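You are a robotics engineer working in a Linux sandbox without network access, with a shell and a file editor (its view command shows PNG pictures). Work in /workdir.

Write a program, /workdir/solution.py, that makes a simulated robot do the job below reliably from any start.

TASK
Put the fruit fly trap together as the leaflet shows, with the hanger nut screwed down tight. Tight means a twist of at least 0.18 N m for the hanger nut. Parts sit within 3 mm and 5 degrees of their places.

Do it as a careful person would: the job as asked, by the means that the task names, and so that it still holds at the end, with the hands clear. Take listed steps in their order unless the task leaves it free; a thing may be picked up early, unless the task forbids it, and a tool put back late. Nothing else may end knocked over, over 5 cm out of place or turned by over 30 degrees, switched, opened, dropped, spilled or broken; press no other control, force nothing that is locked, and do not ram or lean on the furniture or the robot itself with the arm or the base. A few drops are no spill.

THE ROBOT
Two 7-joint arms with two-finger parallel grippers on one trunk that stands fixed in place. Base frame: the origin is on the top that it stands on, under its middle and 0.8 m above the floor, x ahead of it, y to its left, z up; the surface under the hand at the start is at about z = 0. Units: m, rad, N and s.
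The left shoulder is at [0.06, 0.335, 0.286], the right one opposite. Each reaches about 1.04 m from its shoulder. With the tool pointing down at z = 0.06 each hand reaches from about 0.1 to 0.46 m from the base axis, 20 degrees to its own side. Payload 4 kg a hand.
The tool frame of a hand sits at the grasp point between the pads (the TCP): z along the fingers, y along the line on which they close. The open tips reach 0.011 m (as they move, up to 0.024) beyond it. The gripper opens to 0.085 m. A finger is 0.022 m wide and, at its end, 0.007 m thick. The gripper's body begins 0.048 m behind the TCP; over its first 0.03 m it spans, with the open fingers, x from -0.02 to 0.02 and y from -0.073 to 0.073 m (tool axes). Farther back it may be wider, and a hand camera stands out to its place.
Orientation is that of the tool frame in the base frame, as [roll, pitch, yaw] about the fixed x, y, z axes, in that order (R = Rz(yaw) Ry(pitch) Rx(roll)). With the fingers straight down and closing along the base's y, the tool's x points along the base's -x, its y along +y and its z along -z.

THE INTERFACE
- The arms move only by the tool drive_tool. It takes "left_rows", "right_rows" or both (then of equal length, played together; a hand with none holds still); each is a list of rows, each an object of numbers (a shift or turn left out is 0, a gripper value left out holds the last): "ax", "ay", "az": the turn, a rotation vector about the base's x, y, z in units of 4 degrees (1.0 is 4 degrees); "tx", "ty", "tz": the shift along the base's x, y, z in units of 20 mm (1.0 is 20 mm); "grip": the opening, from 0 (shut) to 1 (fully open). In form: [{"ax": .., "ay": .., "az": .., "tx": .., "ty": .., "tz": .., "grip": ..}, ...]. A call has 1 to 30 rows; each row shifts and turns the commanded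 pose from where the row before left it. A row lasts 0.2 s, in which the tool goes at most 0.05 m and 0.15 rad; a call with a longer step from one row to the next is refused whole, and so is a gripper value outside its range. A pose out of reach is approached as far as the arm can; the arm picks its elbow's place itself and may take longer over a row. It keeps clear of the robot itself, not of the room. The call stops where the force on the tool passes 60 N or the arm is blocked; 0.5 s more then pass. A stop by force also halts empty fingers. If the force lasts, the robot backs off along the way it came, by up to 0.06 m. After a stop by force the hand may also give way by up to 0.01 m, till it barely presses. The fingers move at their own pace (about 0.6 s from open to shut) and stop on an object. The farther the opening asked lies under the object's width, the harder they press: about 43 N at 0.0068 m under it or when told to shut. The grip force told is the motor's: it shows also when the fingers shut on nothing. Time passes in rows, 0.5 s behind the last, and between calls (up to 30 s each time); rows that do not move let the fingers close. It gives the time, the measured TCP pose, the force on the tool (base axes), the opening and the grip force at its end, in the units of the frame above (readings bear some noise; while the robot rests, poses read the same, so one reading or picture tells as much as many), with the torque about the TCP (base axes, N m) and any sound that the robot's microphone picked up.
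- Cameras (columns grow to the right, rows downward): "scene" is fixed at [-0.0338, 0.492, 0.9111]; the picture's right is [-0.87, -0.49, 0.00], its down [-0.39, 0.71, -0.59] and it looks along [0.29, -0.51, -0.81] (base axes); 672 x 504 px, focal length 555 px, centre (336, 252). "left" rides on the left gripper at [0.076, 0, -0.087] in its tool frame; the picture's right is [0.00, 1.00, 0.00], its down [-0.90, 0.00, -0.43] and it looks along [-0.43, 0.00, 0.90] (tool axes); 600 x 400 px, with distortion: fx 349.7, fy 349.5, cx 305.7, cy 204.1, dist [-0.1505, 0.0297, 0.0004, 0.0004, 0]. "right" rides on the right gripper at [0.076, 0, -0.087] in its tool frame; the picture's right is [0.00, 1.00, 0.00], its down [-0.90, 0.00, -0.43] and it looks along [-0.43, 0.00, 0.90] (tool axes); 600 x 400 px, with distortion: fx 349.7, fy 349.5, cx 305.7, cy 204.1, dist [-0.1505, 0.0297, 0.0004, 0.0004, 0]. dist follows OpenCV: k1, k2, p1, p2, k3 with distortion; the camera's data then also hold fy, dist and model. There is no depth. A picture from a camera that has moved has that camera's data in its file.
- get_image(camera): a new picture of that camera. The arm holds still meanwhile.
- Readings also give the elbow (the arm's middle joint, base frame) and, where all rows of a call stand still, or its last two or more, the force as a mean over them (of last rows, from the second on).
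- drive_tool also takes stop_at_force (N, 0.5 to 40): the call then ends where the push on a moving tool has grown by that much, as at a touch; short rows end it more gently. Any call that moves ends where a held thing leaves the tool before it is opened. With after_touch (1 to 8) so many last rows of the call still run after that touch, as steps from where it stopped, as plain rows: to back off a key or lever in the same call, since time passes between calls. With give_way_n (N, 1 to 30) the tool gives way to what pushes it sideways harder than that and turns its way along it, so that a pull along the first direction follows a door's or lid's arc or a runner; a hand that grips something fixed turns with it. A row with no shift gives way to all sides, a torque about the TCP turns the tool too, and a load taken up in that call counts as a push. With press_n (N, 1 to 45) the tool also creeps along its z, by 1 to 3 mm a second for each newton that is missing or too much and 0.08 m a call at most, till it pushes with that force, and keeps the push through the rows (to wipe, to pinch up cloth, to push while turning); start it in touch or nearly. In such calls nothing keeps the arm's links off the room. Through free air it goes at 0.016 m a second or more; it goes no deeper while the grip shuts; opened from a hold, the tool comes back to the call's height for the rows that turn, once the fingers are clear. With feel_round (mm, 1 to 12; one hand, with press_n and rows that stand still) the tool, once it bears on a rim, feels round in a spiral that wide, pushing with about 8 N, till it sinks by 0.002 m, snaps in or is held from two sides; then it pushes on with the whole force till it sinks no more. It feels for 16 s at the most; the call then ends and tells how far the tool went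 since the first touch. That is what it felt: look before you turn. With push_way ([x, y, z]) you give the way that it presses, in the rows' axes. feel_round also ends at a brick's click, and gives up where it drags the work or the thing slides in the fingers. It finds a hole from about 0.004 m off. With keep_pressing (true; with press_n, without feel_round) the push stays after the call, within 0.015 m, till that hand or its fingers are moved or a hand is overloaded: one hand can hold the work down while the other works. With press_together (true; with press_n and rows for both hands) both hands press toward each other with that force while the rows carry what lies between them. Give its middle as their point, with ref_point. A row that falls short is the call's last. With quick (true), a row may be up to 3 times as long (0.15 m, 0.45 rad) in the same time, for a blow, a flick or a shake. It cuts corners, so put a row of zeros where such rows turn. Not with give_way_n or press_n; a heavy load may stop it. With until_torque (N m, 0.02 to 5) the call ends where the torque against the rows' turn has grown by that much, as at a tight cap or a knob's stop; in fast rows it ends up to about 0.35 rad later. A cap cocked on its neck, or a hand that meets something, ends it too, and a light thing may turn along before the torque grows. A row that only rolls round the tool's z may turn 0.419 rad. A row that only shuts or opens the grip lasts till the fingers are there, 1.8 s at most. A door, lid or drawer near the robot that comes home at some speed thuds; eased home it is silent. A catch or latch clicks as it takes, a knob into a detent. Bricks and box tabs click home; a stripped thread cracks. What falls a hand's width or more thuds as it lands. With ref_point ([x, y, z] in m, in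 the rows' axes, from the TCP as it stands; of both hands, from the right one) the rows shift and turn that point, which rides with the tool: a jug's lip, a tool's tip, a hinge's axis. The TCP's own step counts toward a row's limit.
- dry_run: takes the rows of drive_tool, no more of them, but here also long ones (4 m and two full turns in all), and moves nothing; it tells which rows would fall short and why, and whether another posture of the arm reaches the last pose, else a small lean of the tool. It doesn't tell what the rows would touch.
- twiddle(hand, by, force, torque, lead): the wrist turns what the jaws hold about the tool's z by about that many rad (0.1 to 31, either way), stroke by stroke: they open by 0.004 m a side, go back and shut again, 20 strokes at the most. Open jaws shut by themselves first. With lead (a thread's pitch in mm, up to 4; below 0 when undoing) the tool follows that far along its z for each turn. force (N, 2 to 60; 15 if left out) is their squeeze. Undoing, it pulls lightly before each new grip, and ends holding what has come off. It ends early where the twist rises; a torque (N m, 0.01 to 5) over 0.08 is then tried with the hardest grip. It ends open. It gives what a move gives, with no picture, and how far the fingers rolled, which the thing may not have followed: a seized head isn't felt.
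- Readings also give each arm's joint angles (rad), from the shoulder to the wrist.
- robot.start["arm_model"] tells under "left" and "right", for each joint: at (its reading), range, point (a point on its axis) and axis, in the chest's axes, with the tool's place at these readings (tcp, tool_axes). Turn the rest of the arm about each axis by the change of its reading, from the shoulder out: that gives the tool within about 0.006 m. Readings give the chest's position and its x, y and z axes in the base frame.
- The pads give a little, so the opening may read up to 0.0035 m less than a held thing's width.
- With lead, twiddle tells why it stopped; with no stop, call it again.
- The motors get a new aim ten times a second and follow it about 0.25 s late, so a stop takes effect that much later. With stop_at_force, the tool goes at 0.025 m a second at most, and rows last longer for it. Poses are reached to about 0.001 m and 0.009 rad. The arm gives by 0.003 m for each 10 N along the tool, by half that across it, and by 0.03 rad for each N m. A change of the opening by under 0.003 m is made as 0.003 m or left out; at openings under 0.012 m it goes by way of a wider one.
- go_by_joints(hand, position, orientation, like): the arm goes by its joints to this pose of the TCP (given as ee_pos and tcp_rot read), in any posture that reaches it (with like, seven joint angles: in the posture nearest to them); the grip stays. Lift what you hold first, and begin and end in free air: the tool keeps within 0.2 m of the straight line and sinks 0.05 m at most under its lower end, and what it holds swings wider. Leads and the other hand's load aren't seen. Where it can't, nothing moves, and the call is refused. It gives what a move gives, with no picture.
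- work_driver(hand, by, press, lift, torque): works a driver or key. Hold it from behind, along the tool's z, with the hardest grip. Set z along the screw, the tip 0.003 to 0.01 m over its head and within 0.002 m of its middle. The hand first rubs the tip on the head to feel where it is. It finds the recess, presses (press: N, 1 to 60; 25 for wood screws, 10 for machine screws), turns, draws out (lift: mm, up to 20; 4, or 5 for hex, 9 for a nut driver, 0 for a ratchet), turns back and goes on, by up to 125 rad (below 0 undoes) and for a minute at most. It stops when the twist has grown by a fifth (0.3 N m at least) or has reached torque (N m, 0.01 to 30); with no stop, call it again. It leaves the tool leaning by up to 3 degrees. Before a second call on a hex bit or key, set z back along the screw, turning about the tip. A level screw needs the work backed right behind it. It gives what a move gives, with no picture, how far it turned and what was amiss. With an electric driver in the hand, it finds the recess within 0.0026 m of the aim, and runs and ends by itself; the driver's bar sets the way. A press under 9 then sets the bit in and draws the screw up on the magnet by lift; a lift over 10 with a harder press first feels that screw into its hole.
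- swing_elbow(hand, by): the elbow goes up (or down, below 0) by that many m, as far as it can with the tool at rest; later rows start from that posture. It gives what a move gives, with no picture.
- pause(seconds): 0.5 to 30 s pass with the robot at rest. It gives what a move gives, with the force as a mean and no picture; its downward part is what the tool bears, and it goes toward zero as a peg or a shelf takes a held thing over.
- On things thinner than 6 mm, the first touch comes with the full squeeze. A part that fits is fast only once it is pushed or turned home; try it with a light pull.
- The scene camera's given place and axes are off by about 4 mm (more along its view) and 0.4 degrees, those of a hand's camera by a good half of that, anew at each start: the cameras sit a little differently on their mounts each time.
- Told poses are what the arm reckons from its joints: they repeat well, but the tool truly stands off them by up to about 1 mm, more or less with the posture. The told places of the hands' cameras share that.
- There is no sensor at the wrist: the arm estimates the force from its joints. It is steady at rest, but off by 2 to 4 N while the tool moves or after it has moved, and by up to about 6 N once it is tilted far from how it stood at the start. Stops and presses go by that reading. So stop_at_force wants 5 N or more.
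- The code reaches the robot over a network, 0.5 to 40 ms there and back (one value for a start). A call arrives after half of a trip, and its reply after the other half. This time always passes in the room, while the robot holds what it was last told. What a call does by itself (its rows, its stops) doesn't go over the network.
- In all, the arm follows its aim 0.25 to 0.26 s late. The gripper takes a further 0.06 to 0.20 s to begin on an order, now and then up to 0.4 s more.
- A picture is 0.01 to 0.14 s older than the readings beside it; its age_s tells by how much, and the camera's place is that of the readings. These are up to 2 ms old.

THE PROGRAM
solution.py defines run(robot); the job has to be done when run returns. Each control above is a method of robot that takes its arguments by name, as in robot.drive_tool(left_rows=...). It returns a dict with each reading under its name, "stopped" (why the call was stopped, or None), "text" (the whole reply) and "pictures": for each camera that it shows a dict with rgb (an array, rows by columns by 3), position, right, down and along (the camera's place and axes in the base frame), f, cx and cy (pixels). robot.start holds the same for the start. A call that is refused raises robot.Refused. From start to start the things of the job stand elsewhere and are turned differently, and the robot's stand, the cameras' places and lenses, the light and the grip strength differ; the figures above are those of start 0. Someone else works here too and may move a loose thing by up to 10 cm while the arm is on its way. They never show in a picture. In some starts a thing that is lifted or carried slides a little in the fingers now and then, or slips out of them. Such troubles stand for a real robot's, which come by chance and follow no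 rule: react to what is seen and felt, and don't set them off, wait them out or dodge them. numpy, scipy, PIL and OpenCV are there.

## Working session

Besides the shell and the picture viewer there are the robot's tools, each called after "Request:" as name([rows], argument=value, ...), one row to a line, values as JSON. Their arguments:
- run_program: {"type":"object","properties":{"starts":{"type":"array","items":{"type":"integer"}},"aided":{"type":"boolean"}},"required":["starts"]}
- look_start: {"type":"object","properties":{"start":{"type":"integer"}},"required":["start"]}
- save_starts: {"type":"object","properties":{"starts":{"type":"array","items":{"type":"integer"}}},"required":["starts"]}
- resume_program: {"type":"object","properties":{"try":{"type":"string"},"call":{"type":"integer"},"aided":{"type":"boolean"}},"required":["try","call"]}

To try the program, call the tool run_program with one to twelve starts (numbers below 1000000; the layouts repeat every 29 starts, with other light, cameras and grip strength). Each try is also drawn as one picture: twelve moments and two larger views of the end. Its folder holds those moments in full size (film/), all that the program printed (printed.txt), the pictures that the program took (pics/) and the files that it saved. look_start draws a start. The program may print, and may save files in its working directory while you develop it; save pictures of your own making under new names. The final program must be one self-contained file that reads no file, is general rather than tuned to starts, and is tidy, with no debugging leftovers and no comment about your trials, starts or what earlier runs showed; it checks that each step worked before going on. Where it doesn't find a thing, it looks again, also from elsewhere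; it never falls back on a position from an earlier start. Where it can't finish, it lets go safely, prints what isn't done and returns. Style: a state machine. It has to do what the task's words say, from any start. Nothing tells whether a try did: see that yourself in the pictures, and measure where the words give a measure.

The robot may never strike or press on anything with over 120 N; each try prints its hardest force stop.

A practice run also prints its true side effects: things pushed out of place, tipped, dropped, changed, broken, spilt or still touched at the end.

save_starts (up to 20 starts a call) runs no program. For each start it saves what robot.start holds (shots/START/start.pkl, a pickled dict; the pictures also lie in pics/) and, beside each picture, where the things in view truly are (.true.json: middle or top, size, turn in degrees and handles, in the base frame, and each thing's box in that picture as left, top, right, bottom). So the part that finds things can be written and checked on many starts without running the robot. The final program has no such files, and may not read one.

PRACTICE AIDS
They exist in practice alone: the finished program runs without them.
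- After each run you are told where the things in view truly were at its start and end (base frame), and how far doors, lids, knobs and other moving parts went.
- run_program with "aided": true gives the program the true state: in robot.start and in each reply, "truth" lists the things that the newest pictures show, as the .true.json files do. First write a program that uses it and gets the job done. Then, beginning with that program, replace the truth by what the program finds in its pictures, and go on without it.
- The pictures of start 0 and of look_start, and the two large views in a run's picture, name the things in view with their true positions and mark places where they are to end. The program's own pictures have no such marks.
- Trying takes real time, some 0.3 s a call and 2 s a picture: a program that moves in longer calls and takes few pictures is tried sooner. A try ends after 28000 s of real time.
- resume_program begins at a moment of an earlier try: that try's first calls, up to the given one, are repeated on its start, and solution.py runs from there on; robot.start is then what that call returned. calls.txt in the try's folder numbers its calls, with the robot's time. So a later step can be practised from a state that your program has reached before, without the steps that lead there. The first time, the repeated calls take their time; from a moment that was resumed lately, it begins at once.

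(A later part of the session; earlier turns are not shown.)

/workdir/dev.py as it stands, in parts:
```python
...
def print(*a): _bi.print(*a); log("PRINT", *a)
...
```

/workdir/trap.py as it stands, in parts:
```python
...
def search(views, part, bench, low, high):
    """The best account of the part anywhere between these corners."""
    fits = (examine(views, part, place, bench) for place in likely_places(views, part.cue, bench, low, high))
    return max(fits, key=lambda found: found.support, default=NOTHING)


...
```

```bash
cd /workdir && echo ---18; awk '/STATE approach hanger nut/{f=1} f' runs/027_start18/log.txt | cut -c1-200 | head -60; echo ---14; awk '/STATE approach lure ring/{f=1} f' runs/027_start14/log.txt | cut -c1-200 | head -90
```

```text
---18
[350   624] STATE approach hanger nut right 37 cost 0.2 cpu 63 real 939 board [233.9, 56.0]
[350   624] PRINT hanger nut, approach: no pose of either hand will do
[350   624] STATE recover hanger nut right 37 cost 0.2 cpu 63 real 939 board 
[352   627]    drive r  grip [352.7, 126.2, 265.0] h135 F [0.4, -1.0, -0.3] Tz 0.01 op 0.0437 
[352   627] STATE locate hanger nut right 37 cost 0.2 cpu 63 real 942 board 
[353   631]    go_by r   [182.1, -45.0, 265.1] h120 F [0.0, -0.8, -0.6] Tz 0.25 op 0.0437 
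[355   632]   search [76] hanger nut sup 0.34 [188.8, -19.7, 28.9] t90 ERR [37.8, -429.7, -0.1] tilt 90/90
[356   635]    go_by r   [181.9, -235.0, 265.2] h120 F [1.3, -0.1, -1.9] Tz 0.12 op 0.0437 
[358   636]   search [76, 77] hanger nut sup 0.45 [208.3, -354.3, 13.8] t90 ERR [57.3, -764.3, -15.2] tilt 90/90
[359   642]    go_by r   [95.2, -169.3, 264.6] h90 F [0.8, -1.5, 0.1] Tz 0.06 op 0.0437 
[361   643]   search [77, 78] hanger nut sup 0.45 [208.4, -354.3, 13.8] t90 ERR [57.4, -764.3, -15.2] tilt 90/90
[362   647]    go_by r   [175.2, -10.1, 264.6] h53 F [-0.4, -2.5, 0.3] Tz 0.16 op 0.0437 
[363   650]    go_by r   [137.3, 16.5, 264.6] h15 F [0.3, -1.5, -0.8] Tz 0.24 op 0.0437 
[365   651]   search [78, 79] hanger nut sup 0.32 [29.0, -122.2, 13.8] t90 ERR [-122.0, -532.2, -15.2] tilt 90/90
[366   656]    go_by r   [175.8, -152.7, 372.1] h8 F [0.6, -1.8, -0.7] Tz -0.03 op 0.0437 
[367   663]    go_by r   [99.7, -739.6, 379.4] h-0 F [0.6, 0.6, 0.7] Tz 0.08 op 0.0437 
[369   667]    go_by l   [174.1, 467.8, 371.9] h0 F [1.4, -0.9, 1.2] Tz -0.1 op 0.0484 
[370   672]    go_by l   [249.0, 195.8, 264.8] h0 F [0.3, 0.2, 1.7] Tz -0.06 op 0.0484 
[372   673]   search [80] hanger nut sup 0.61 [150.4, 410.1, 28.7] t90 ERR [-0.6, 0.1, -0.3] tilt 90/90
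[372   673] STATE approach hanger nut left  cost 0.4 cpu 72 real 994 board [233.9, 56.0]
[372   673] PRINT hanger nut, approach: no pose of either hand will do
[372   673] STATE recover hanger nut left  cost 0.4 cpu 72 real 994 board 
[374   677]    drive l  grip [249.2, 195.9, 265.1] h0 F [0.1, 0.1, 1.8] Tz -0.06 op 0.0853 
[374   677] STATE locate hanger nut left  cost 0.4 cpu 72 real 998 board 
[375   683]    go_by l   [249.1, 276.8, 265.2] h120 F [0.2, 0.4, 1.4] Tz -0.14 op 0.0853 
[377   684]   search [81] hanger nut sup 0.36 [334.7, 296.9, 13.9] t90 ERR [183.7, -113.1, -15.1] tilt 90/90
[378   693]    go_by l   [229.9, 187.2, 264.9] h16 F [2.0, 0.8, 1.3] Tz -0.13 op 0.0853 
[379   702]    go_by l   [203.8, 361.0, 265.4] h-90 F [2.1, 0.2, 2.8] Tz -0.38 op 0.0853 
[381   703]   search [81, 82] hanger nut sup 0.69 [150.4, 410.5, 28.6] t90 ERR [-0.6, 0.5, -0.4] tilt 90/90
[381   703] STATE approach hanger nut left  cost 1.3 cpu 78 real 1027 board [233.9, 56.0]
[381   703] PRINT hanger nut, approach: no pose of either hand will do
[381   703] STATE recover hanger nut left  cost 1.3 cpu 78 real 1027 board 
[382   708] STATE locate hanger nut left  cost 1.3 cpu 78 real 1031 board 
[383   723]    go_by l   [199.0, 362.8, 264.7] h120 F [2.5, -0.3, 1.6] Tz 0.05 op 0.0853 
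[385   724]   search [83] hanger nut sup 0.45 [175.0, 455.0, 14.3] t89 ERR [24.0, 45.0, -14.7] tilt 89/90
[386   730]    go_by l   [140.6, 178.6, 264.6] h15 F [0.4, -2.0, 2.1] Tz 0.07 op 0.0853 
[388   731]   search [83, 84] hanger nut sup 0.54 [150.0, 410.1, 28.6] t90 ERR [-1.0, 0.1, -0.4] tilt 90/90
[388   731] STATE approach hanger nut left  cost 0.6 cpu 81 real 1055 board [233.9, 56.0]
[388   731] PRINT hanger nut, approach: no pose of either hand will do
[388   731] STATE recover hanger nut left  cost 0.6 cpu 81 real 1055 board 
[389   733] STATE locate hanger nut left  cost 0.6 cpu 81 real 1057 board 
[390   741]    go_by l   [209.3, 430.3, 264.7] h15 F [1.9, 0.2, 0.5] Tz -0.1 op 0.0853 
[392   742]   search [85] hanger nut sup 0.44 [227.1, 435.9, 27.5] t100 ERR [76.1, 25.9, -1.5] tilt 100/90
[393   748]    go_by l   [242.9, 217.9, 264.8] h30 F [0.5, 0.1, 2.1] Tz -0.12 op 0.0853 
[395   749]   search [85, 86] hanger nut sup 0.75 [150.4, 410.2, 28.7] t90 ERR [-0.6, 0.2, -0.3] tilt 90/90
[395   749] STATE approach hanger nut left  cost 0.1 cpu 85 real 1077 board [233.9, 56.0]
[395   749] PRINT hanger nut, approach: no pose of either hand will do
[395   749] STATE recover hanger nut left  cost 0.1 cpu 86 real 1077 board 
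[396   752] STATE locate hanger nut left  cost 0.1 cpu 86 real 1079 board 
[397   757]    go_by l   [249.3, 276.0, 265.3] h120 F [1.2, -0.8, 1.5] Tz -0.1 op 0.0853 
[399   758]   search [87] hanger nut sup 0.40 [247.4, 328.2, 27.6] t89 ERR [96.4, -81.8, -1.4] tilt 89/90
[400   763]    go_by l   [203.8, 31.4, 265.2] h90 F [0.8, 0.7, 0.6] Tz 0.01 op 0.0853 
[402   764]   search [87, 88] hanger nut sup 0.73 [149.8, 409.9, 28.7] t90 ERR [-1.2, -0.1, -0.3] tilt 90/90
[402   764] STATE approach hanger nut left  cost 1.3 cpu 91 real 1096 board [233.9, 56.0]
[402   764] PRINT hanger nut, approach: no pose of either hand will do
[402   764] STATE recover hanger nut left  cost 1.3 cpu 91 real 1096 board 
[403   768] STATE locate hanger nut left  cost 1.3 cpu 91 real 1099 board 
[404   773]    go_by l   [199.1, 361.5, 265.3] h120 F [2.0, -1.2, 1.3] Tz 0.01 op 0.0853 
[406   774]   search [89] hanger nut sup 0.37 [167.0, 421.7, 28.8] t90 ERR [16.0, 11.7, -0.2] tilt 90/90
[407   783]    go_by l   [217.7, 307.7, 365.5] h-0 F [1.7, 1.4, 0.9] Tz -0.08 op 0.0853 
---14
[125   242] STATE approach lure ring right 37 cost 0.5 cpu 29 real 355 board [285.4, 55.4]
[126   251]    go_by r   [178.4, -269.4, 265.4] h-1 F [1.9, 2.3, -0.2] Tz 0.12 op 0.0609 
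[129   254]    drive r  grip [178.0, -268.8, 128.0] h-1 F [1.4, 0.9, 1.2] Tz 0.17 op 0.0852 
[133   256]   search [30, 31] lure ring sup 0.56 [158.0, -269.4, 14.5] t90 ERR [-0.0, -1.4, -0.5] tilt 90/90
[133   256] STATE grasp lure ring right 55 cost 2.2 cpu 30 real 369 board 
[134   258]    drive r  grip [227.8, -269.2, 148.0] h-1 F [1.2, 0.6, 1.0] Tz 0.17 op 0.0485 
[136   264]    drive r {'stop_at_force': 6}  [178.0, -269.1, 27.3] h1 F [2.8, 0.3, 1.1] Tz 0.0 op 0.0485 
[137   264]   fit grasp [32] lure ring sup 0.40 [140.8, -269.3, 14.0] d [-1.1, 0.3, -0.6] t89.9 ERR [-1.2, -1.1, -1.0] tilt 90/90 
[138   265]    drive r  grip [178.0, -269.1, 27.4] h1 F [2.6, 0.0, 1.4] Tz -0.04 op 0.0292 
[139   266] STATE align lure ring right 55 cost 2.2 cpu 30 real 379 board 
[141   271]    go_by r   [176.3, -251.3, 257.2] h14 F [1.2, -0.1, -0.3] Tz -0.03 op 0.0 stopped (right hand): the held thing left the tool; the commanded pose is now the measured one
[145   277] PRINT lure ring, align: it has left the fingers
[145   277] STATE recover lure ring right 55 cost 1.8 cpu 30 real 395 board 
[147   279]    drive r  grip [427.8, -196.1, 265.4] h120 F [2.3, 0.6, 1.7] Tz 0.35 op 0.0485 
[147   279] STATE locate lure ring right 55 cost 1.8 cpu 30 real 397 board 
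[148   281]    go_by r   [384.9, -181.3, 292.2] h122 F [0.9, -0.8, -0.3] Tz -0.01 op 0.0485 
[149   283]    go_by r   [406.2, -156.6, 265.4] h120 F [1.0, -1.2, -1.1] Tz -0.08 op 0.0485 
[152   286]    go_by r   [234.1, -45.2, 265.2] h120 F [2.6, -1.1, -0.2] Tz 0.05 op 0.0485 
[154   287]   search [35, 36] lure ring sup 0.54 [92.0, -279.4, 16.0] t0 ERR [-2.0, -1.4, -0.0] tilt 0/0
[154   287] STATE approach lure ring right  cost 0.0 cpu 31 real 406 board [285.4, 55.4]
[154   287] PRINT lure ring, approach: no pose of either hand will do
[154   287] STATE recover lure ring right  cost 0.0 cpu 31 real 406 board 
[156   290]    drive r  grip [234.6, -45.3, 265.0] h120 F [2.6, -1.2, -0.2] Tz 0.05 op 0.0852 
[156   290] STATE locate lure ring right  cost 0.0 cpu 31 real 408 board 
[157   296]    go_by r   [209.5, -394.7, 265.3] h135 F [4.1, 1.7, 1.7] Tz 0.56 op 0.0852 
[160   300]    go_by r   [339.5, -226.3, 265.0] h120 F [1.7, -0.9, 0.4] Tz 0.04 op 0.0852 
[163   304]    go_by r   [298.9, -433.5, 264.8] h105 F [2.8, 0.8, 0.8] Tz 0.41 op 0.0852 
[166   306]    go_by r   [262.5, -329.3, 264.8] h135 F [3.3, 0.8, 0.3] Tz 0.17 op 0.0852 
[169   310]    go_by r   [262.8, -110.6, 264.9] h135 F [3.3, -0.9, 1.6] Tz 0.28 op 0.0852 
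[172   316]    go_by r   [100.0, -740.7, 380.6] h-0 F [1.9, -1.1, -1.2] Tz 0.08 op 0.0852 
[174   319]    go_by l   [235.2, 572.8, 338.7] h-48 F [-2.6, 2.0, -0.4] Tz -0.01 op 0.0852 
[175   321]    go_by l   [254.4, 359.1, 264.4] h-90 F [-1.1, 1.9, 1.6] Tz 0.03 op 0.0852 
[178   337]    go_by l   [299.2, 226.6, 265.5] h105 F [2.5, 2.5, 0.1] Tz 0.28 op 0.0852 
[181   340]    go_by l   [188.6, 167.2, 264.9] h105 F [1.1, 1.4, -0.3] Tz 0.3 op 0.0852 
[184   349]    go_by l   [228.0, 179.3, 267.9] h-24 F [1.0, 2.6, 2.0] Tz 0.25 op 0.0852 
[185   357]    go_by l   [287.2, 189.1, 264.9] h-150 F [0.5, 2.7, 1.1] Tz 0.25 op 0.0852 
[187   358]   search [44, 45] lure ring sup 0.49 [94.0, -277.7, 15.9] t0 ERR [0.0, 0.3, -0.1] tilt 0/0
[187   358] STATE approach lure ring left  cost 0.7 cpu 33 real 474 board [285.4, 55.4]
[188   361]    go_by l   [239.4, 259.7, 322.9] h-77 F [-0.3, 1.6, -0.4] Tz 0.11 op 0.0852 
[189   364]    go_by l   [100.0, 739.9, 380.1] h0 F [-0.8, 2.5, -0.1] Tz -0.07 op 0.0852 
[191   365] REFUSED go_by_joints it found no way there; nothing moved
[193   372] PRINT lure ring, approach: the right arm fell short of its goal
[193   372] STATE recover lure ring right 68 cost 6.7 cpu 33 real 487 board 
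[194   373] STATE locate lure ring right 68 cost 6.7 cpu 33 real 488 board 
[195   380]    go_by r   [157.2, -259.6, 265.1] h-165 F [2.6, 0.9, -0.3] Tz 0.01 op 0.0852 
[198   385]    go_by r   [302.8, -130.1, 264.8] h135 F [1.0, 0.1, -0.4] Tz 0.14 op 0.0852 
[201   388]    go_by r   [256.3, -340.6, 265.1] h90 F [3.0, -0.5, 0.3] Tz 0.22 op 0.0852 
[204   392]    go_by r   [192.5, -260.2, 264.7] h135 F [2.3, -0.5, -0.1] Tz 0.02 op 0.0852 
[207   395]    go_by r   [192.5, -39.4, 265.2] h135 F [1.5, 0.0, -0.5] Tz 0.25 op 0.0852 
[210   402]    go_by r   [99.5, -739.8, 380.1] h0 F [2.4, 0.4, -1.2] Tz 0.06 op 0.0852 
[212   408]    go_by l   [146.4, 459.0, 322.3] h10 F [0.2, 2.0, 0.3] Tz 0.05 op 0.0852 
[213   415]    go_by l   [192.6, 177.4, 264.9] h15 F [0.4, 0.9, -1.2] Tz 0.04 op 0.0852 
[216   418]    go_by l   [239.7, 321.8, 265.2] h75 F [1.0, 0.7, 0.3] Tz 0.16 op 0.0852 
[219   422]    go_by l   [179.3, 269.5, 264.6] h120 F [0.1, 2.1, 0.5] Tz 0.07 op 0.0852 
[222   439]    go_by l   [201.5, 138.8, 264.8] h-150 F [-1.0, 2.8, 0.4] Tz 0.21 op 0.0852 
[224   440] PRINT lure ring, locate: the lure ring is not to be seen
[224   440] STATE recover lure ring left  cost 0.4 cpu 35 real 554 board 
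[225   441] STATE inspect lure ring left  cost 0.4 cpu 35 real 555 board 
[229   444]   fit find_trap [55, 56] base sup 0.53 [284.6, 52.7, 15.9] d [-0.9, 0.3, 0.9] t0.0 ERR [-0.4, -1.3, 0.4] tilt 0/0 
[229   444]   fit find_trap [55, 56] base sup 0.53 [284.6, 52.7, 15.9] d [-0.9, 0.3, 0.9] t0.0 ERR [-0.4, -1.3, 0.4] tilt 0/0 
[229   444]   fit find_trap [55, 56] base sup 0.52 [284.6, 52.7, 16.0] d [-0.9, 0.3, 1.0] t0.0 ERR [-0.4, -1.3, 0.5] tilt 0/0 
[229   444]   fit find_trap [55, 56] base sup 0.52 [284.6, 52.7, 16.0] d [-0.9, 0.3, 1.0] t0.0 ERR [-0.4, -1.3, 0.5] tilt 0/0 
[229   444] PRINT lure ring, inspect: it is not on the trap
[229   444] STATE recover lure ring left  cost 0.4 cpu 37 real 561 board 
[230   447] STATE approach lure ring left  cost 0.4 cpu 37 real 563 board [285.4, 55.4]
[230   447] STATE locate lure ring left  cost 0.4 cpu 37 real 563 board 
[231   449]    go_by l   [418.4, 111.9, 265.4] h-105 F [-1.5, 2.0, -0.1] Tz 0.32 op 0.0852 
[234   452]    go_by l   [311.0, 145.5, 265.1] h-97 F [0.0, 2.2, 0.1] Tz 0.03 op 0.0852 
[235   455]    go_by l   [254.3, 360.5, 265.2] h-90 F [-0.2, 1.7, 0.4] Tz -0.03 op 0.0852 
[238   471]    go_by l   [299.2, 226.8, 265.3] h105 F [1.3, 2.0, 0.7] Tz 0.13 op 0.0852 
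[241   474]    go_by l   [189.3, 166.8, 264.4] h105 F [3.5, 1.8, -0.2] Tz 0.46 op 0.0852 
[244   483]    go_by l   [227.3, 179.2, 267.9] h-24 F [-1.4, 2.8, 1.2] Tz 0.26 op 0.0852 
[245   491]    go_by l   [287.4, 188.9, 264.8] h-150 F [-0.9, 2.7, 1.2] Tz 0.27 op 0.0852 
[247   492]   search [60, 61] lure ring sup 0.52 [93.8, -278.7, 15.9] t0 ERR [-0.2, -0.7, -0.1] tilt 0/0
[247   492] STATE approach lure ring left  cost 0.7 cpu 38 real 608 board [285.4, 55.4]
[248   495]    go_by l   [239.6, 8.9, 315.0] h-136 F [-1.3, 2.7, 0.5] Tz 0.28 op 0.0852 
[249   499]    go_by l   [102.1, -264.2, 264.8] h-120 F [0.0, 2.5, -0.4] Tz 0.16 op 0.0852 
[252   502]    drive l  grip [101.3, -264.0, 128.2] h-120 F [-0.7, 2.8, 1.3] Tz 0.37 op 0.0852 
[258   511]    go_by l   [171.6, -96.1, 314.7] h-169 F [-0.4, 2.7, 1.2] Tz 0.17 op 0.0852 
[259   514]    go_by l   [12.8, -231.0, 264.4] h150 F [-1.3, 1.2, -1.0] Tz 0.04 op 0.0852 
[262   521]    go_by l   [185.9, -82.9, 315.0] h-83 F [-1.4, 0.8, -0.7] Tz 0.08 op 0.0852 
[263   528]    go_by l   [161.3, -212.9, 265.4] h45 F [-0.1, 1.6, 0.1] Tz -0.01 op 0.0852 
[265   529] PRINT lure ring, approach: it is not where it was seen
[265   529] STATE recover lure ring left  cost 0.6 cpu 39 real 645 board 
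[266   530] STATE locate lure ring left  cost 0.6 cpu 39 real 646 board 
[267   539]    go_by l   [125.6, -221.2, 265.1] h-120 F [-1.3, 2.9, 0.7] Tz 0.12 op 0.0852 
[270   545]    go_by l   [287.5, 252.7, 264.8] h-120 F [-0.5, 1.8, 0.7] Tz 0.1 op 0.0852 
[273   548]    go_by l   [222.1, 441.4, 265.3] h-60 F [-0.2, 1.4, -2.0] Tz 0.01 op 0.0852 
[276   552]    go_by l   [177.6, 382.7, 264.9] h-120 F [0.6, 0.9, 0.6] Tz -0.13 op 0.0852 
[279   557]    go_by l   [177.1, 162.3, 264.8] h-120 F [-0.5, 2.1, 0.1] Tz 0.06 op 0.0852 
```

```bash
cd /workdir && echo ---8; awk '/STATE approach lure ring/{f=1} /STATE approach sleeve/{f=0} f' runs/027_start8/log.txt | cut -c1-200 | grep -v "go_by.*F.*op 0.0[48]" | head -130
```

```text
---8
[147   259] STATE approach lure ring right 37 cost 0.2 cpu 39 real 382 board [285.7, 57.4]
[148   267]    go_by r   [170.0, -279.2, 265.1] h3 F [2.0, 0.2, -1.0] Tz -0.21 op 0.0599 
[151   271]    drive r  grip [170.4, -279.2, 127.6] h3 F [2.2, 0.5, 2.3] Tz -0.12 op 0.0847 
[155   273]   search [35, 36] lure ring sup 0.63 [150.5, -279.2, 14.5] t90 ERR [0.5, 0.8, -0.5] tilt 90/90
[155   273] STATE grasp lure ring right 55 cost 2.4 cpu 41 real 397 board 
[156   275]    drive r  grip [220.2, -279.2, 148.2] h3 F [-0.6, -0.4, -0.7] Tz -0.32 op 0.0481 
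[158   281]    drive r {'stop_at_force': 6}  [170.3, -278.6, 26.8] h2 F [-0.1, -0.4, -0.2] Tz -0.12 op 0.0481 
[159   281]   fit grasp [37] lure ring sup 0.56 [134.1, -280.1, 13.8] d [-0.4, -0.4, -0.7] t90.1 ERR [0.1, 0.4, -1.2] tilt 90/90 
[160   282]    drive r  grip [170.4, -278.8, 27.2] h2 F [0.7, -0.6, -0.1] Tz -0.25 op 0.0292 
[161   284] STATE align lure ring right 55 cost 2.4 cpu 41 real 409 board 
[162   285]    drive r   [169.8, -278.5, 138.8] h2 F [2.1, 0.1, 3.1] Tz -0.19 op 0.0 stopped in row 4 (right hand): the held thing left the tool; the commanded pose is now the measured one
[162   285] PRINT lure ring, align: the right arm was stopped: stopped in row 4 (right hand): the held thing left the tool; the commanded pose is now the measured one
[162   285] STATE recover lure ring right 55 cost 1.9 cpu 41 real 411 board 
[164   287]    drive r  grip [169.8, -278.5, 138.7] h2 F [1.8, 0.9, 3.0] Tz -0.17 op 0.0485 
[165   289] STATE locate lure ring right 55 cost 1.9 cpu 41 real 414 board 
[168   292]   search [38] lure ring sup 0.56 [210.8, -276.6, 29.9] t90 ERR [-0.2, 0.4, -0.1] tilt 90/90
[168   292] STATE approach lure ring right  cost 0.3 cpu 41 real 418 board [285.7, 57.4]
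[172   298]    drive r  grip [232.8, -276.0, 141.3] h3 F [3.7, 0.2, 0.9] Tz -0.21 op 0.0851 
[176   300]   search [39, 40] entry plate sup 0.50 [220.5, -75.1, 31.1] t0 ERR [-0.5, 0.9, 0.1] tilt 0/0
[176   300]   search [39, 40] lure ring sup 0.69 [210.9, -277.1, 29.7] t90 ERR [-0.1, -0.1, -0.3] tilt 90/90
[176   300] STATE grasp lure ring right 46 cost 3.9 cpu 43 real 428 board 
[177   302]    drive r  grip [232.8, -225.5, 161.2] h3 F [3.4, 0.1, 1.1] Tz -0.19 op 0.0485 
[179   308]    drive r {'stop_at_force': 6}  [232.8, -276.4, 41.3] h3 F [1.6, 0.0, 2.1] Tz -0.2 op 0.0485 
[180   308]   fit grasp [41] lure ring sup 0.61 [194.3, -277.7, 30.5] d [-0.6, 0.1, 0.8] t90.3 ERR [-0.7, 0.0, 0.4] tilt 90/90 
[181   309]    drive r  grip [232.9, -276.4, 41.4] h3 F [1.8, 0.3, 1.9] Tz -0.12 op 0.0289 
[182   310] STATE align lure ring right 46 cost 3.9 cpu 43 real 439 board 
[184   321]    go_by r   [283.7, -167.2, 264.6] h90 F [4.5, 0.8, -0.5] Tz 0.28 op 0.0289 
[188   324]   fit measure_held [43] lure ring sup 0.64 [429.9, -37.1, 225.2] d [0.3, 1.4, -1.2] t0.4 ERR [0.0, 0.8, -1.8] tilt 0/0 
[188   324]   fit measure_held [43] lure ring sup 0.64 [429.9, -37.1, 225.2] d [0.3, 0.5, -1.6] t0.4 ERR [0.0, 0.8, -1.8] tilt 0/0 
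[188   324]   fit find_trap [42, 43] base sup 0.65 [283.5, 54.5, 15.1] d [-0.4, 0.6, 0.1] t0.0 ERR [-1.5, -0.5, 0.6] tilt 0/0 
[188   324]   fit find_trap [42, 43] base sup 0.65 [283.5, 54.5, 15.1] d [-0.4, 0.6, 0.1] t0.0 ERR [-1.5, -0.5, 0.6] tilt 0/0 
[188   324] STATE thread lure ring right 46 cost 2.5 cpu 44 real 465 board 
[189   329]    go_by r   [283.3, 41.7, 265.1] h90 F [4.1, 0.0, -1.2] Tz 0.43 op 0.0289 
[192   331]   fit measure_held [44] lure ring sup 0.68 [283.9, 55.0, 179.7] d [0.2, 0.1, -0.2] t0.9 ERR [-0.1, 0.7, -1.3] tilt 1/0 
[192   331]   fit measure_held [44] lure ring sup 0.68 [283.9, 55.0, 179.7] d [0.2, 0.1, -0.2] t0.9 ERR [-0.1, 0.7, -1.3] tilt 1/0 
[194   335]    drive r {'stop_at_force': 6}  [282.9, 42.5, 191.5] h90 F [3.2, 0.7, -0.3] Tz 0.33 op 0.0289 
[196   340]    drive r {'stop_at_force': 6}  [282.5, 42.4, 112.8] h90 F [3.7, 1.7, -2.2] Tz 0.3 op 0.0289 
[197   342]    drive r {'stop_at_force': 6}  [282.4, 42.4, 105.4] h90 F [4.2, 1.3, -2.1] Tz 0.32 op 0.0289 
[198   343]    drive r  grip [283.1, 43.1, 105.6] h90 F [3.5, 1.4, -2.2] Tz 0.29 op 0.0485 
[198   343] STATE inspect lure ring right 46 cost 2.5 cpu 44 real 513 board 
[205   352]   fit find_trap [45, 46] base sup 0.54 [282.3, 53.4, 15.1] d [1.2, 1.3, 0.1] t0.0 ERR [-0.7, -0.6, -0.4] tilt 0/0 
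[205   352]   fit find_trap [45, 46] base sup 0.54 [282.3, 53.4, 15.1] d [1.2, 1.3, 0.1] t0.0 ERR [-0.7, -0.6, -0.4] tilt 0/0 
[205   352]   fit find_trap [45, 46] base sup 0.57 [282.4, 53.4, 15.2] d [-1.1, -1.1, 0.2] t0.0 ERR [-0.6, -0.6, -0.3] tilt 0/0 
[205   352]   fit find_trap [45, 46] base sup 0.57 [282.4, 53.4, 15.2] d [-1.1, -1.1, 0.2] t0.0 ERR [-0.6, -0.6, -0.3] tilt 0/0 
[205   352]   fit on_the_rod [45, 46] lure ring sup 0.57 [285.8, 53.7, 57.7] d [3.4, 0.3, -0.3] t3.7 ERR [0.8, -0.3, -0.4] tilt 4/0 
[205   352]   fit on_the_rod [45, 46] lure ring sup 0.58 [285.6, 53.8, 57.7] d [3.2, 0.4, -6.3] t3.5 ERR [0.7, -0.3, -0.4] tilt 3/0 
[205   352]   fit on_the_rod [45, 46] lure ring sup 0.47 [281.4, 53.1, 65.5] d [-1.0, -0.3, -4.5] t1.1 ERR [-2.8, -1.0, 7.5] tilt 1/0 
[205   352] PRINT lure ring, inspect: it sits 3.3 mm and 3 degrees off its seat
[205   352] STATE recover lure ring right 46 cost 2.5 cpu 46 real 526 board 
[207   356]    drive r  grip [418.7, 25.3, 264.8] h90 F [4.1, 0.0, 2.1] Tz 0.15 op 0.0485 
[207   356] STATE approach lure ring right 46 cost 2.5 cpu 46 real 528 board [285.7, 57.4]
[211   363]    drive r  grip [292.0, 49.2, 197.3] h155 F [3.0, -1.5, 0.9] Tz -0.12 op 0.0851 
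[215   365]   search [47, 48] entry plate sup 0.74 [221.1, -76.8, 31.2] t0 ERR [0.1, -0.8, 0.2] tilt 0/0
[215   365]   search [47, 48] rain shield sup 0.77 [209.8, 306.5, 32.5] t0 ERR [-0.2, -0.5, -0.5] tilt 0/0
[215   365]   search [47, 48] sleeve sup 0.64 [284.9, 182.2, 49.2] t0 ERR [-0.1, -0.8, 0.2] tilt 0/0
[215   365]   search [47, 48] hanger nut sup 0.81 [345.2, 316.0, 28.7] t90 ERR [-0.8, -1.0, -0.3] tilt 90/90
[215   365] STATE grasp lure ring right 37 cost 0.5 cpu 51 real 542 board 
[216   369]    drive r  grip [257.0, 84.8, 218.0] h155 F [2.8, -0.8, 0.4] Tz -0.22 op 0.0485 
[218   375]    drive r {'stop_at_force': 6}  [291.4, 49.2, 97.8] h155 F [2.9, 1.2, -1.4] Tz 0.33 op 0.0485 
[219   375]   fit grasp [49] lure ring sup 0.39 [285.2, 54.4, 58.3] d [-0.5, 0.6, 0.6] t3.4 ERR [0.2, 0.4, 0.3] tilt 3/0 
[220   381]    drive r  grip [291.8, 49.4, 100.0] h155 F [2.0, -0.5, 3.1] Tz 0.09 op 0.0311 
[221   382] STATE align lure ring right 37 cost 0.5 cpu 51 real 574 board 
[222   383]    drive r   [291.8, 48.6, 231.7] h155 F [1.8, -1.5, 0.1] Tz -0.24 op 0.0 stopped in row 5 (right hand): the held thing left the tool; the commanded pose is now the measured one
[222   383] PRINT lure ring, align: the right arm was stopped: stopped in row 5 (right hand): the held thing left the tool; the commanded pose is now the measured one
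[222   383] STATE recover lure ring right 37 cost 0.3 cpu 51 real 579 board 
[224   385]    drive r  grip [291.8, 48.6, 231.6] h155 F [1.8, -0.6, 0.2] Tz -0.23 op 0.0488 
[225   386] STATE locate lure ring right 37 cost 0.3 cpu 51 real 582 board 
[255   445] PRINT lure ring, locate: the lure ring is not to be seen
[255   445] STATE recover lure ring left  cost 0.4 cpu 53 real 642 board 
[256   446] STATE inspect lure ring left  cost 0.4 cpu 53 real 643 board 
[260   449]   fit find_trap [59, 60] base sup 0.46 [281.8, 55.8, 14.4] d [-0.6, -0.1, -0.6] t0.0 ERR [-0.2, -0.2, -1.1] tilt 0/0 
[260   449]   fit find_trap [59, 60] base sup 0.46 [281.8, 55.8, 14.4] d [-0.6, -0.1, -0.6] t0.0 ERR [-0.2, -0.2, -1.1] tilt 0/0 
[260   449]   fit find_trap [59, 60] base sup 0.48 [281.8, 55.9, 14.5] d [-0.6, -0.0, -0.5] t0.0 ERR [-0.2, -0.1, -1.0] tilt 0/0 
[260   449]   fit find_trap [59, 60] base sup 0.48 [281.8, 55.9, 14.5] d [-0.6, -0.0, -0.5] t0.0 ERR [-0.2, -0.1, -1.0] tilt 0/0 
[260   449]   fit on_the_rod [59, 60] lure ring sup 0.51 [282.6, 56.0, 56.9] d [0.8, 0.1, -1.1] t0.7 ERR [0.4, -0.1, -1.1] tilt 1/0 
[260   449]   fit on_the_rod [59, 60] lure ring sup 0.45 [282.5, 55.5, 60.4] d [0.7, -0.3, -3.6] t1.5 ERR [0.8, -0.8, 2.4] tilt 1/0 
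[260   449]   fit on_the_rod [59, 60] lure ring sup 0.43 [282.4, 55.8, 70.2] d [0.6, -0.1, 0.2] t1.2 ERR [0.1, -0.0, 12.2] tilt 1/0 
[260   449] PRINT lure ring: in place
```

```bash
cd /workdir && for s in 0 1 2 3 6 7 8 14 18 27; do echo "== $s"; grep "fit measure_held" runs/027_start$s/log.txt | awk 'NR%2==0' | sed -E 's/fit measure_held//; s/\[[-0-9., ]*\] d /d /' | awk '{print}' | python3 -c "
import sys,re
for l in sys.stdin:
    m=re.search(r'ERR \[(.*?)\]',l); d=re.search(r' d \[(.*?)\]',l)
    if m and (max(abs(float(x)) for x in m.group(1).split(','))>2.2 or max(abs(float(x)) for x in d.group(1).split(','))>2.5): print(l.rstrip()[:150])
"; done; grep -h "sound" runs/027_start*/log.txt | head; grep -h "sound" runs/027_start*/calls.txt | head -5; head -5 runs/027_start6/calls.txt
```

```text
== 0
[345   586]    [76] hanger nut sup 0.85 d [-1.4, -0.3, -2.8] t0.3 ERR [-1.7, 0.8, -2.6] tilt 0/0
== 1
[169   327]    [39] lure ring sup 0.60 d [-1.2, 0.4, -2.6] t2.4 ERR [-0.7, 1.6, -2.8] tilt 2/0
[173   332]    [40] lure ring sup 0.57 d [1.1, -1.3, 7.5] t3.8 ERR [-0.7, 1.6, 5.4] tilt 4/2
== 2
[181   344]    [42] sleeve sup 0.44 d [0.5, 0.5, -1.7] t0.3 ERR [2.1, 1.0, -2.3] tilt 0/1
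== 3
[ 76   153]    [19] strainer disc sup 0.59 d [0.6, -0.2, -0.1] t0.1 ERR [1.1, 2.6, 1.5] tilt 0/0
[109   226]    [26] lure holder sup 0.74 d [0.4, -0.7, -0.5] t1.4 ERR [1.1, 2.3, 0.1] tilt 1/0
[113   231]    [27] lure holder sup 0.59 d [-0.6, -0.1, 0.5] t1.6 ERR [1.4, 3.0, 0.4] tilt 2/1
[183   332]    [43] sleeve sup 0.55 d [-0.4, 0.0, 0.4] t0.2 ERR [0.6, 2.5, 1.2] tilt 0/1
[217   384]    [51] entry plate sup 0.78 d [0.3, 0.3, -0.1] t0.5 ERR [1.4, 2.3, 1.1] tilt 0/1
[251   436]    [59] rain shield sup 0.61 d [0.1, 0.1, -0.4] t0.6 ERR [1.2, 2.8, 0.6] tilt 1/1
[317   541]    [72] hanger nut sup 0.00 d [0.0, 0.0, 0.0] t0.2 ERR [9.1, -6.1, 3.9] tilt 0/1
== 6
[150   268]    [35] lure ring sup 0.66 d [-0.1, -0.2, 5.6] t0.2 ERR [-1.1, 0.7, 4.2] tilt 0/0
[181   316]    [42] sleeve sup 0.41 d [-0.8, -0.6, 2.6] t1.2 ERR [-1.0, -2.7, 2.7] tilt 1/1
[386   658]    [85] hanger nut sup 0.73 d [-1.1, 0.2, 2.7] t0.8 ERR [-1.3, 0.9, 2.5] tilt 1/1
[415   706]    [91] hanger nut sup 0.47 d [-0.8, -1.3, -2.0] t0.7 ERR [2.2, 1.0, 4.2] tilt 1/1
[464   762]    [93] hanger nut sup 0.58 d [-0.9, -1.1, -1.9] t1.7 ERR [0.3, 1.8, 8.2] tilt 2/2
[466   763]    [94] hanger nut sup 0.56 d [-0.4, -0.6, -0.7] t2.5 ERR [0.1, 1.5, 8.1] tilt 3/2
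[476   777]    [96] hanger nut sup 0.24 d [0.1, -0.5, 1.3] t1.1 ERR [5.4, -2.1, -1.0] tilt 1/0
[478   779]    [97] hanger nut sup 0.38 d [0.3, 0.4, -0.8] t3.9 ERR [-3.4, 1.8, -1.6] tilt 4/0
[488   791]    [99] hanger nut sup 0.47 d [0.2, -0.6, 0.9] t0.2 ERR [-3.3, -1.6, -1.0] tilt 0/1
[494   799]    [101] hanger nut sup 0.00 d [0.0, 0.0, 0.0] t0.4 ERR [-10.3, 0.2, 0.5] tilt 0/1
== 7
[191   346]    [41] lure ring sup 0.59 d [1.4, -0.6, -3.0] t2.9 ERR [-0.4, 0.5, -2.5] tilt 3/0
[195   351]    [42] lure ring sup 0.51 d [-1.0, 1.6, 3.1] t4.3 ERR [-0.5, 1.0, -0.1] tilt 4/3
[225   398]    [49] sleeve sup 0.35 d [-0.5, -0.1, 1.5] t0.9 ERR [-1.8, -2.5, 0.9] tilt 1/1
[229   403]    [50] sleeve sup 0.34 d [-1.2, -0.1, 2.1] t1.8 ERR [-2.1, -3.0, 1.8] tilt 2/1
[357   614]    [77] hanger nut sup 0.58 d [-1.8, 0.5, -0.7] t89.5 ERR [-2.5, 0.4, -1.4] tilt 89/90
[363   625]    [78] hanger nut sup 0.54 d [-0.3, 0.1, 1.5] t0.8 ERR [-0.6, 0.3, -2.3] tilt 1/1
== 8
[352   586]    [81] rain shield sup 0.60 d [-0.8, -0.5, -3.2] t3.9 ERR [1.8, 0.8, 1.4] tilt 4/4
[356   591]    [82] rain shield sup 0.61 d [-0.8, -0.5, -4.4] t3.3 ERR [1.5, 0.2, -0.2] tilt 3/3
[410   692]    [92] hanger nut sup 0.37 d [0.3, -0.3, 3.6] t91.0 ERR [-2.0, 4.6, 3.8] tilt 91/90
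[441   750]    [97] hanger nut sup 0.62 d [-1.8, -0.4, -0.3] t89.9 ERR [-2.7, -1.3, -1.3] tilt 90/90
[448   764]    [98] hanger nut sup 0.66 d [-0.5, -0.2, 0.5] t1.3 ERR [0.7, -0.1, -2.6] tilt 1/1
== 14
== 18
[116   244]    [26] lure holder sup 0.80 d [-0.2, -0.3, 0.3] t33.3 ERR [-2.4, -0.9, -1.4] tilt 33/34
[121   255]    [27] lure holder sup 0.81 d [-0.6, -0.6, -0.5] t0.6 ERR [-2.9, -1.2, -0.7] tilt 1/1
[229   448]    [48] lure ring sup 0.64 d [-0.8, 0.0, -2.7] t1.1 ERR [-1.3, -0.4, -1.2] tilt 1/6
[264   499]    [56] sleeve sup 0.49 d [0.5, -0.1, 1.7] t0.6 ERR [-3.0, 0.2, 0.3] tilt 1/1
[268   503]    [57] sleeve sup 0.53 d [-0.2, -0.3, 0.7] t0.2 ERR [-2.7, -0.6, 1.6] tilt 0/1
[299   551]    [64] entry plate sup 0.64 d [-0.0, 0.7, -2.8] t2.6 ERR [-2.2, 0.3, 1.3] tilt 3/3
== 27
[ 74   146]    [18] strainer disc sup 0.60 d [-0.1, -0.4, 0.2] t1.0 ERR [-0.3, -0.3, 2.4] tilt 1/0
[113   219]    [26] lure holder sup 0.75 d [-1.3, -0.5, -0.2] t0.8 ERR [-2.7, -2.9, -0.0] tilt 1/0
[316   575]    [70] hanger nut sup 0.55 d [0.4, 1.8, -1.2] t87.0 ERR [-0.2, 2.5, -1.2] tilt 87/90
[351   637]    [77] hanger nut sup 0.00 d [0.0, 0.0, 0.0] t0.1 ERR [-6.5, -3.4, 2.2] tilt 0/1
1 4.8 s go_by_joints
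2 5.7 s drive_tool
3 8.0 s go_by_joints
4 8.9 s drive_tool
5 9.0 s get_image
```

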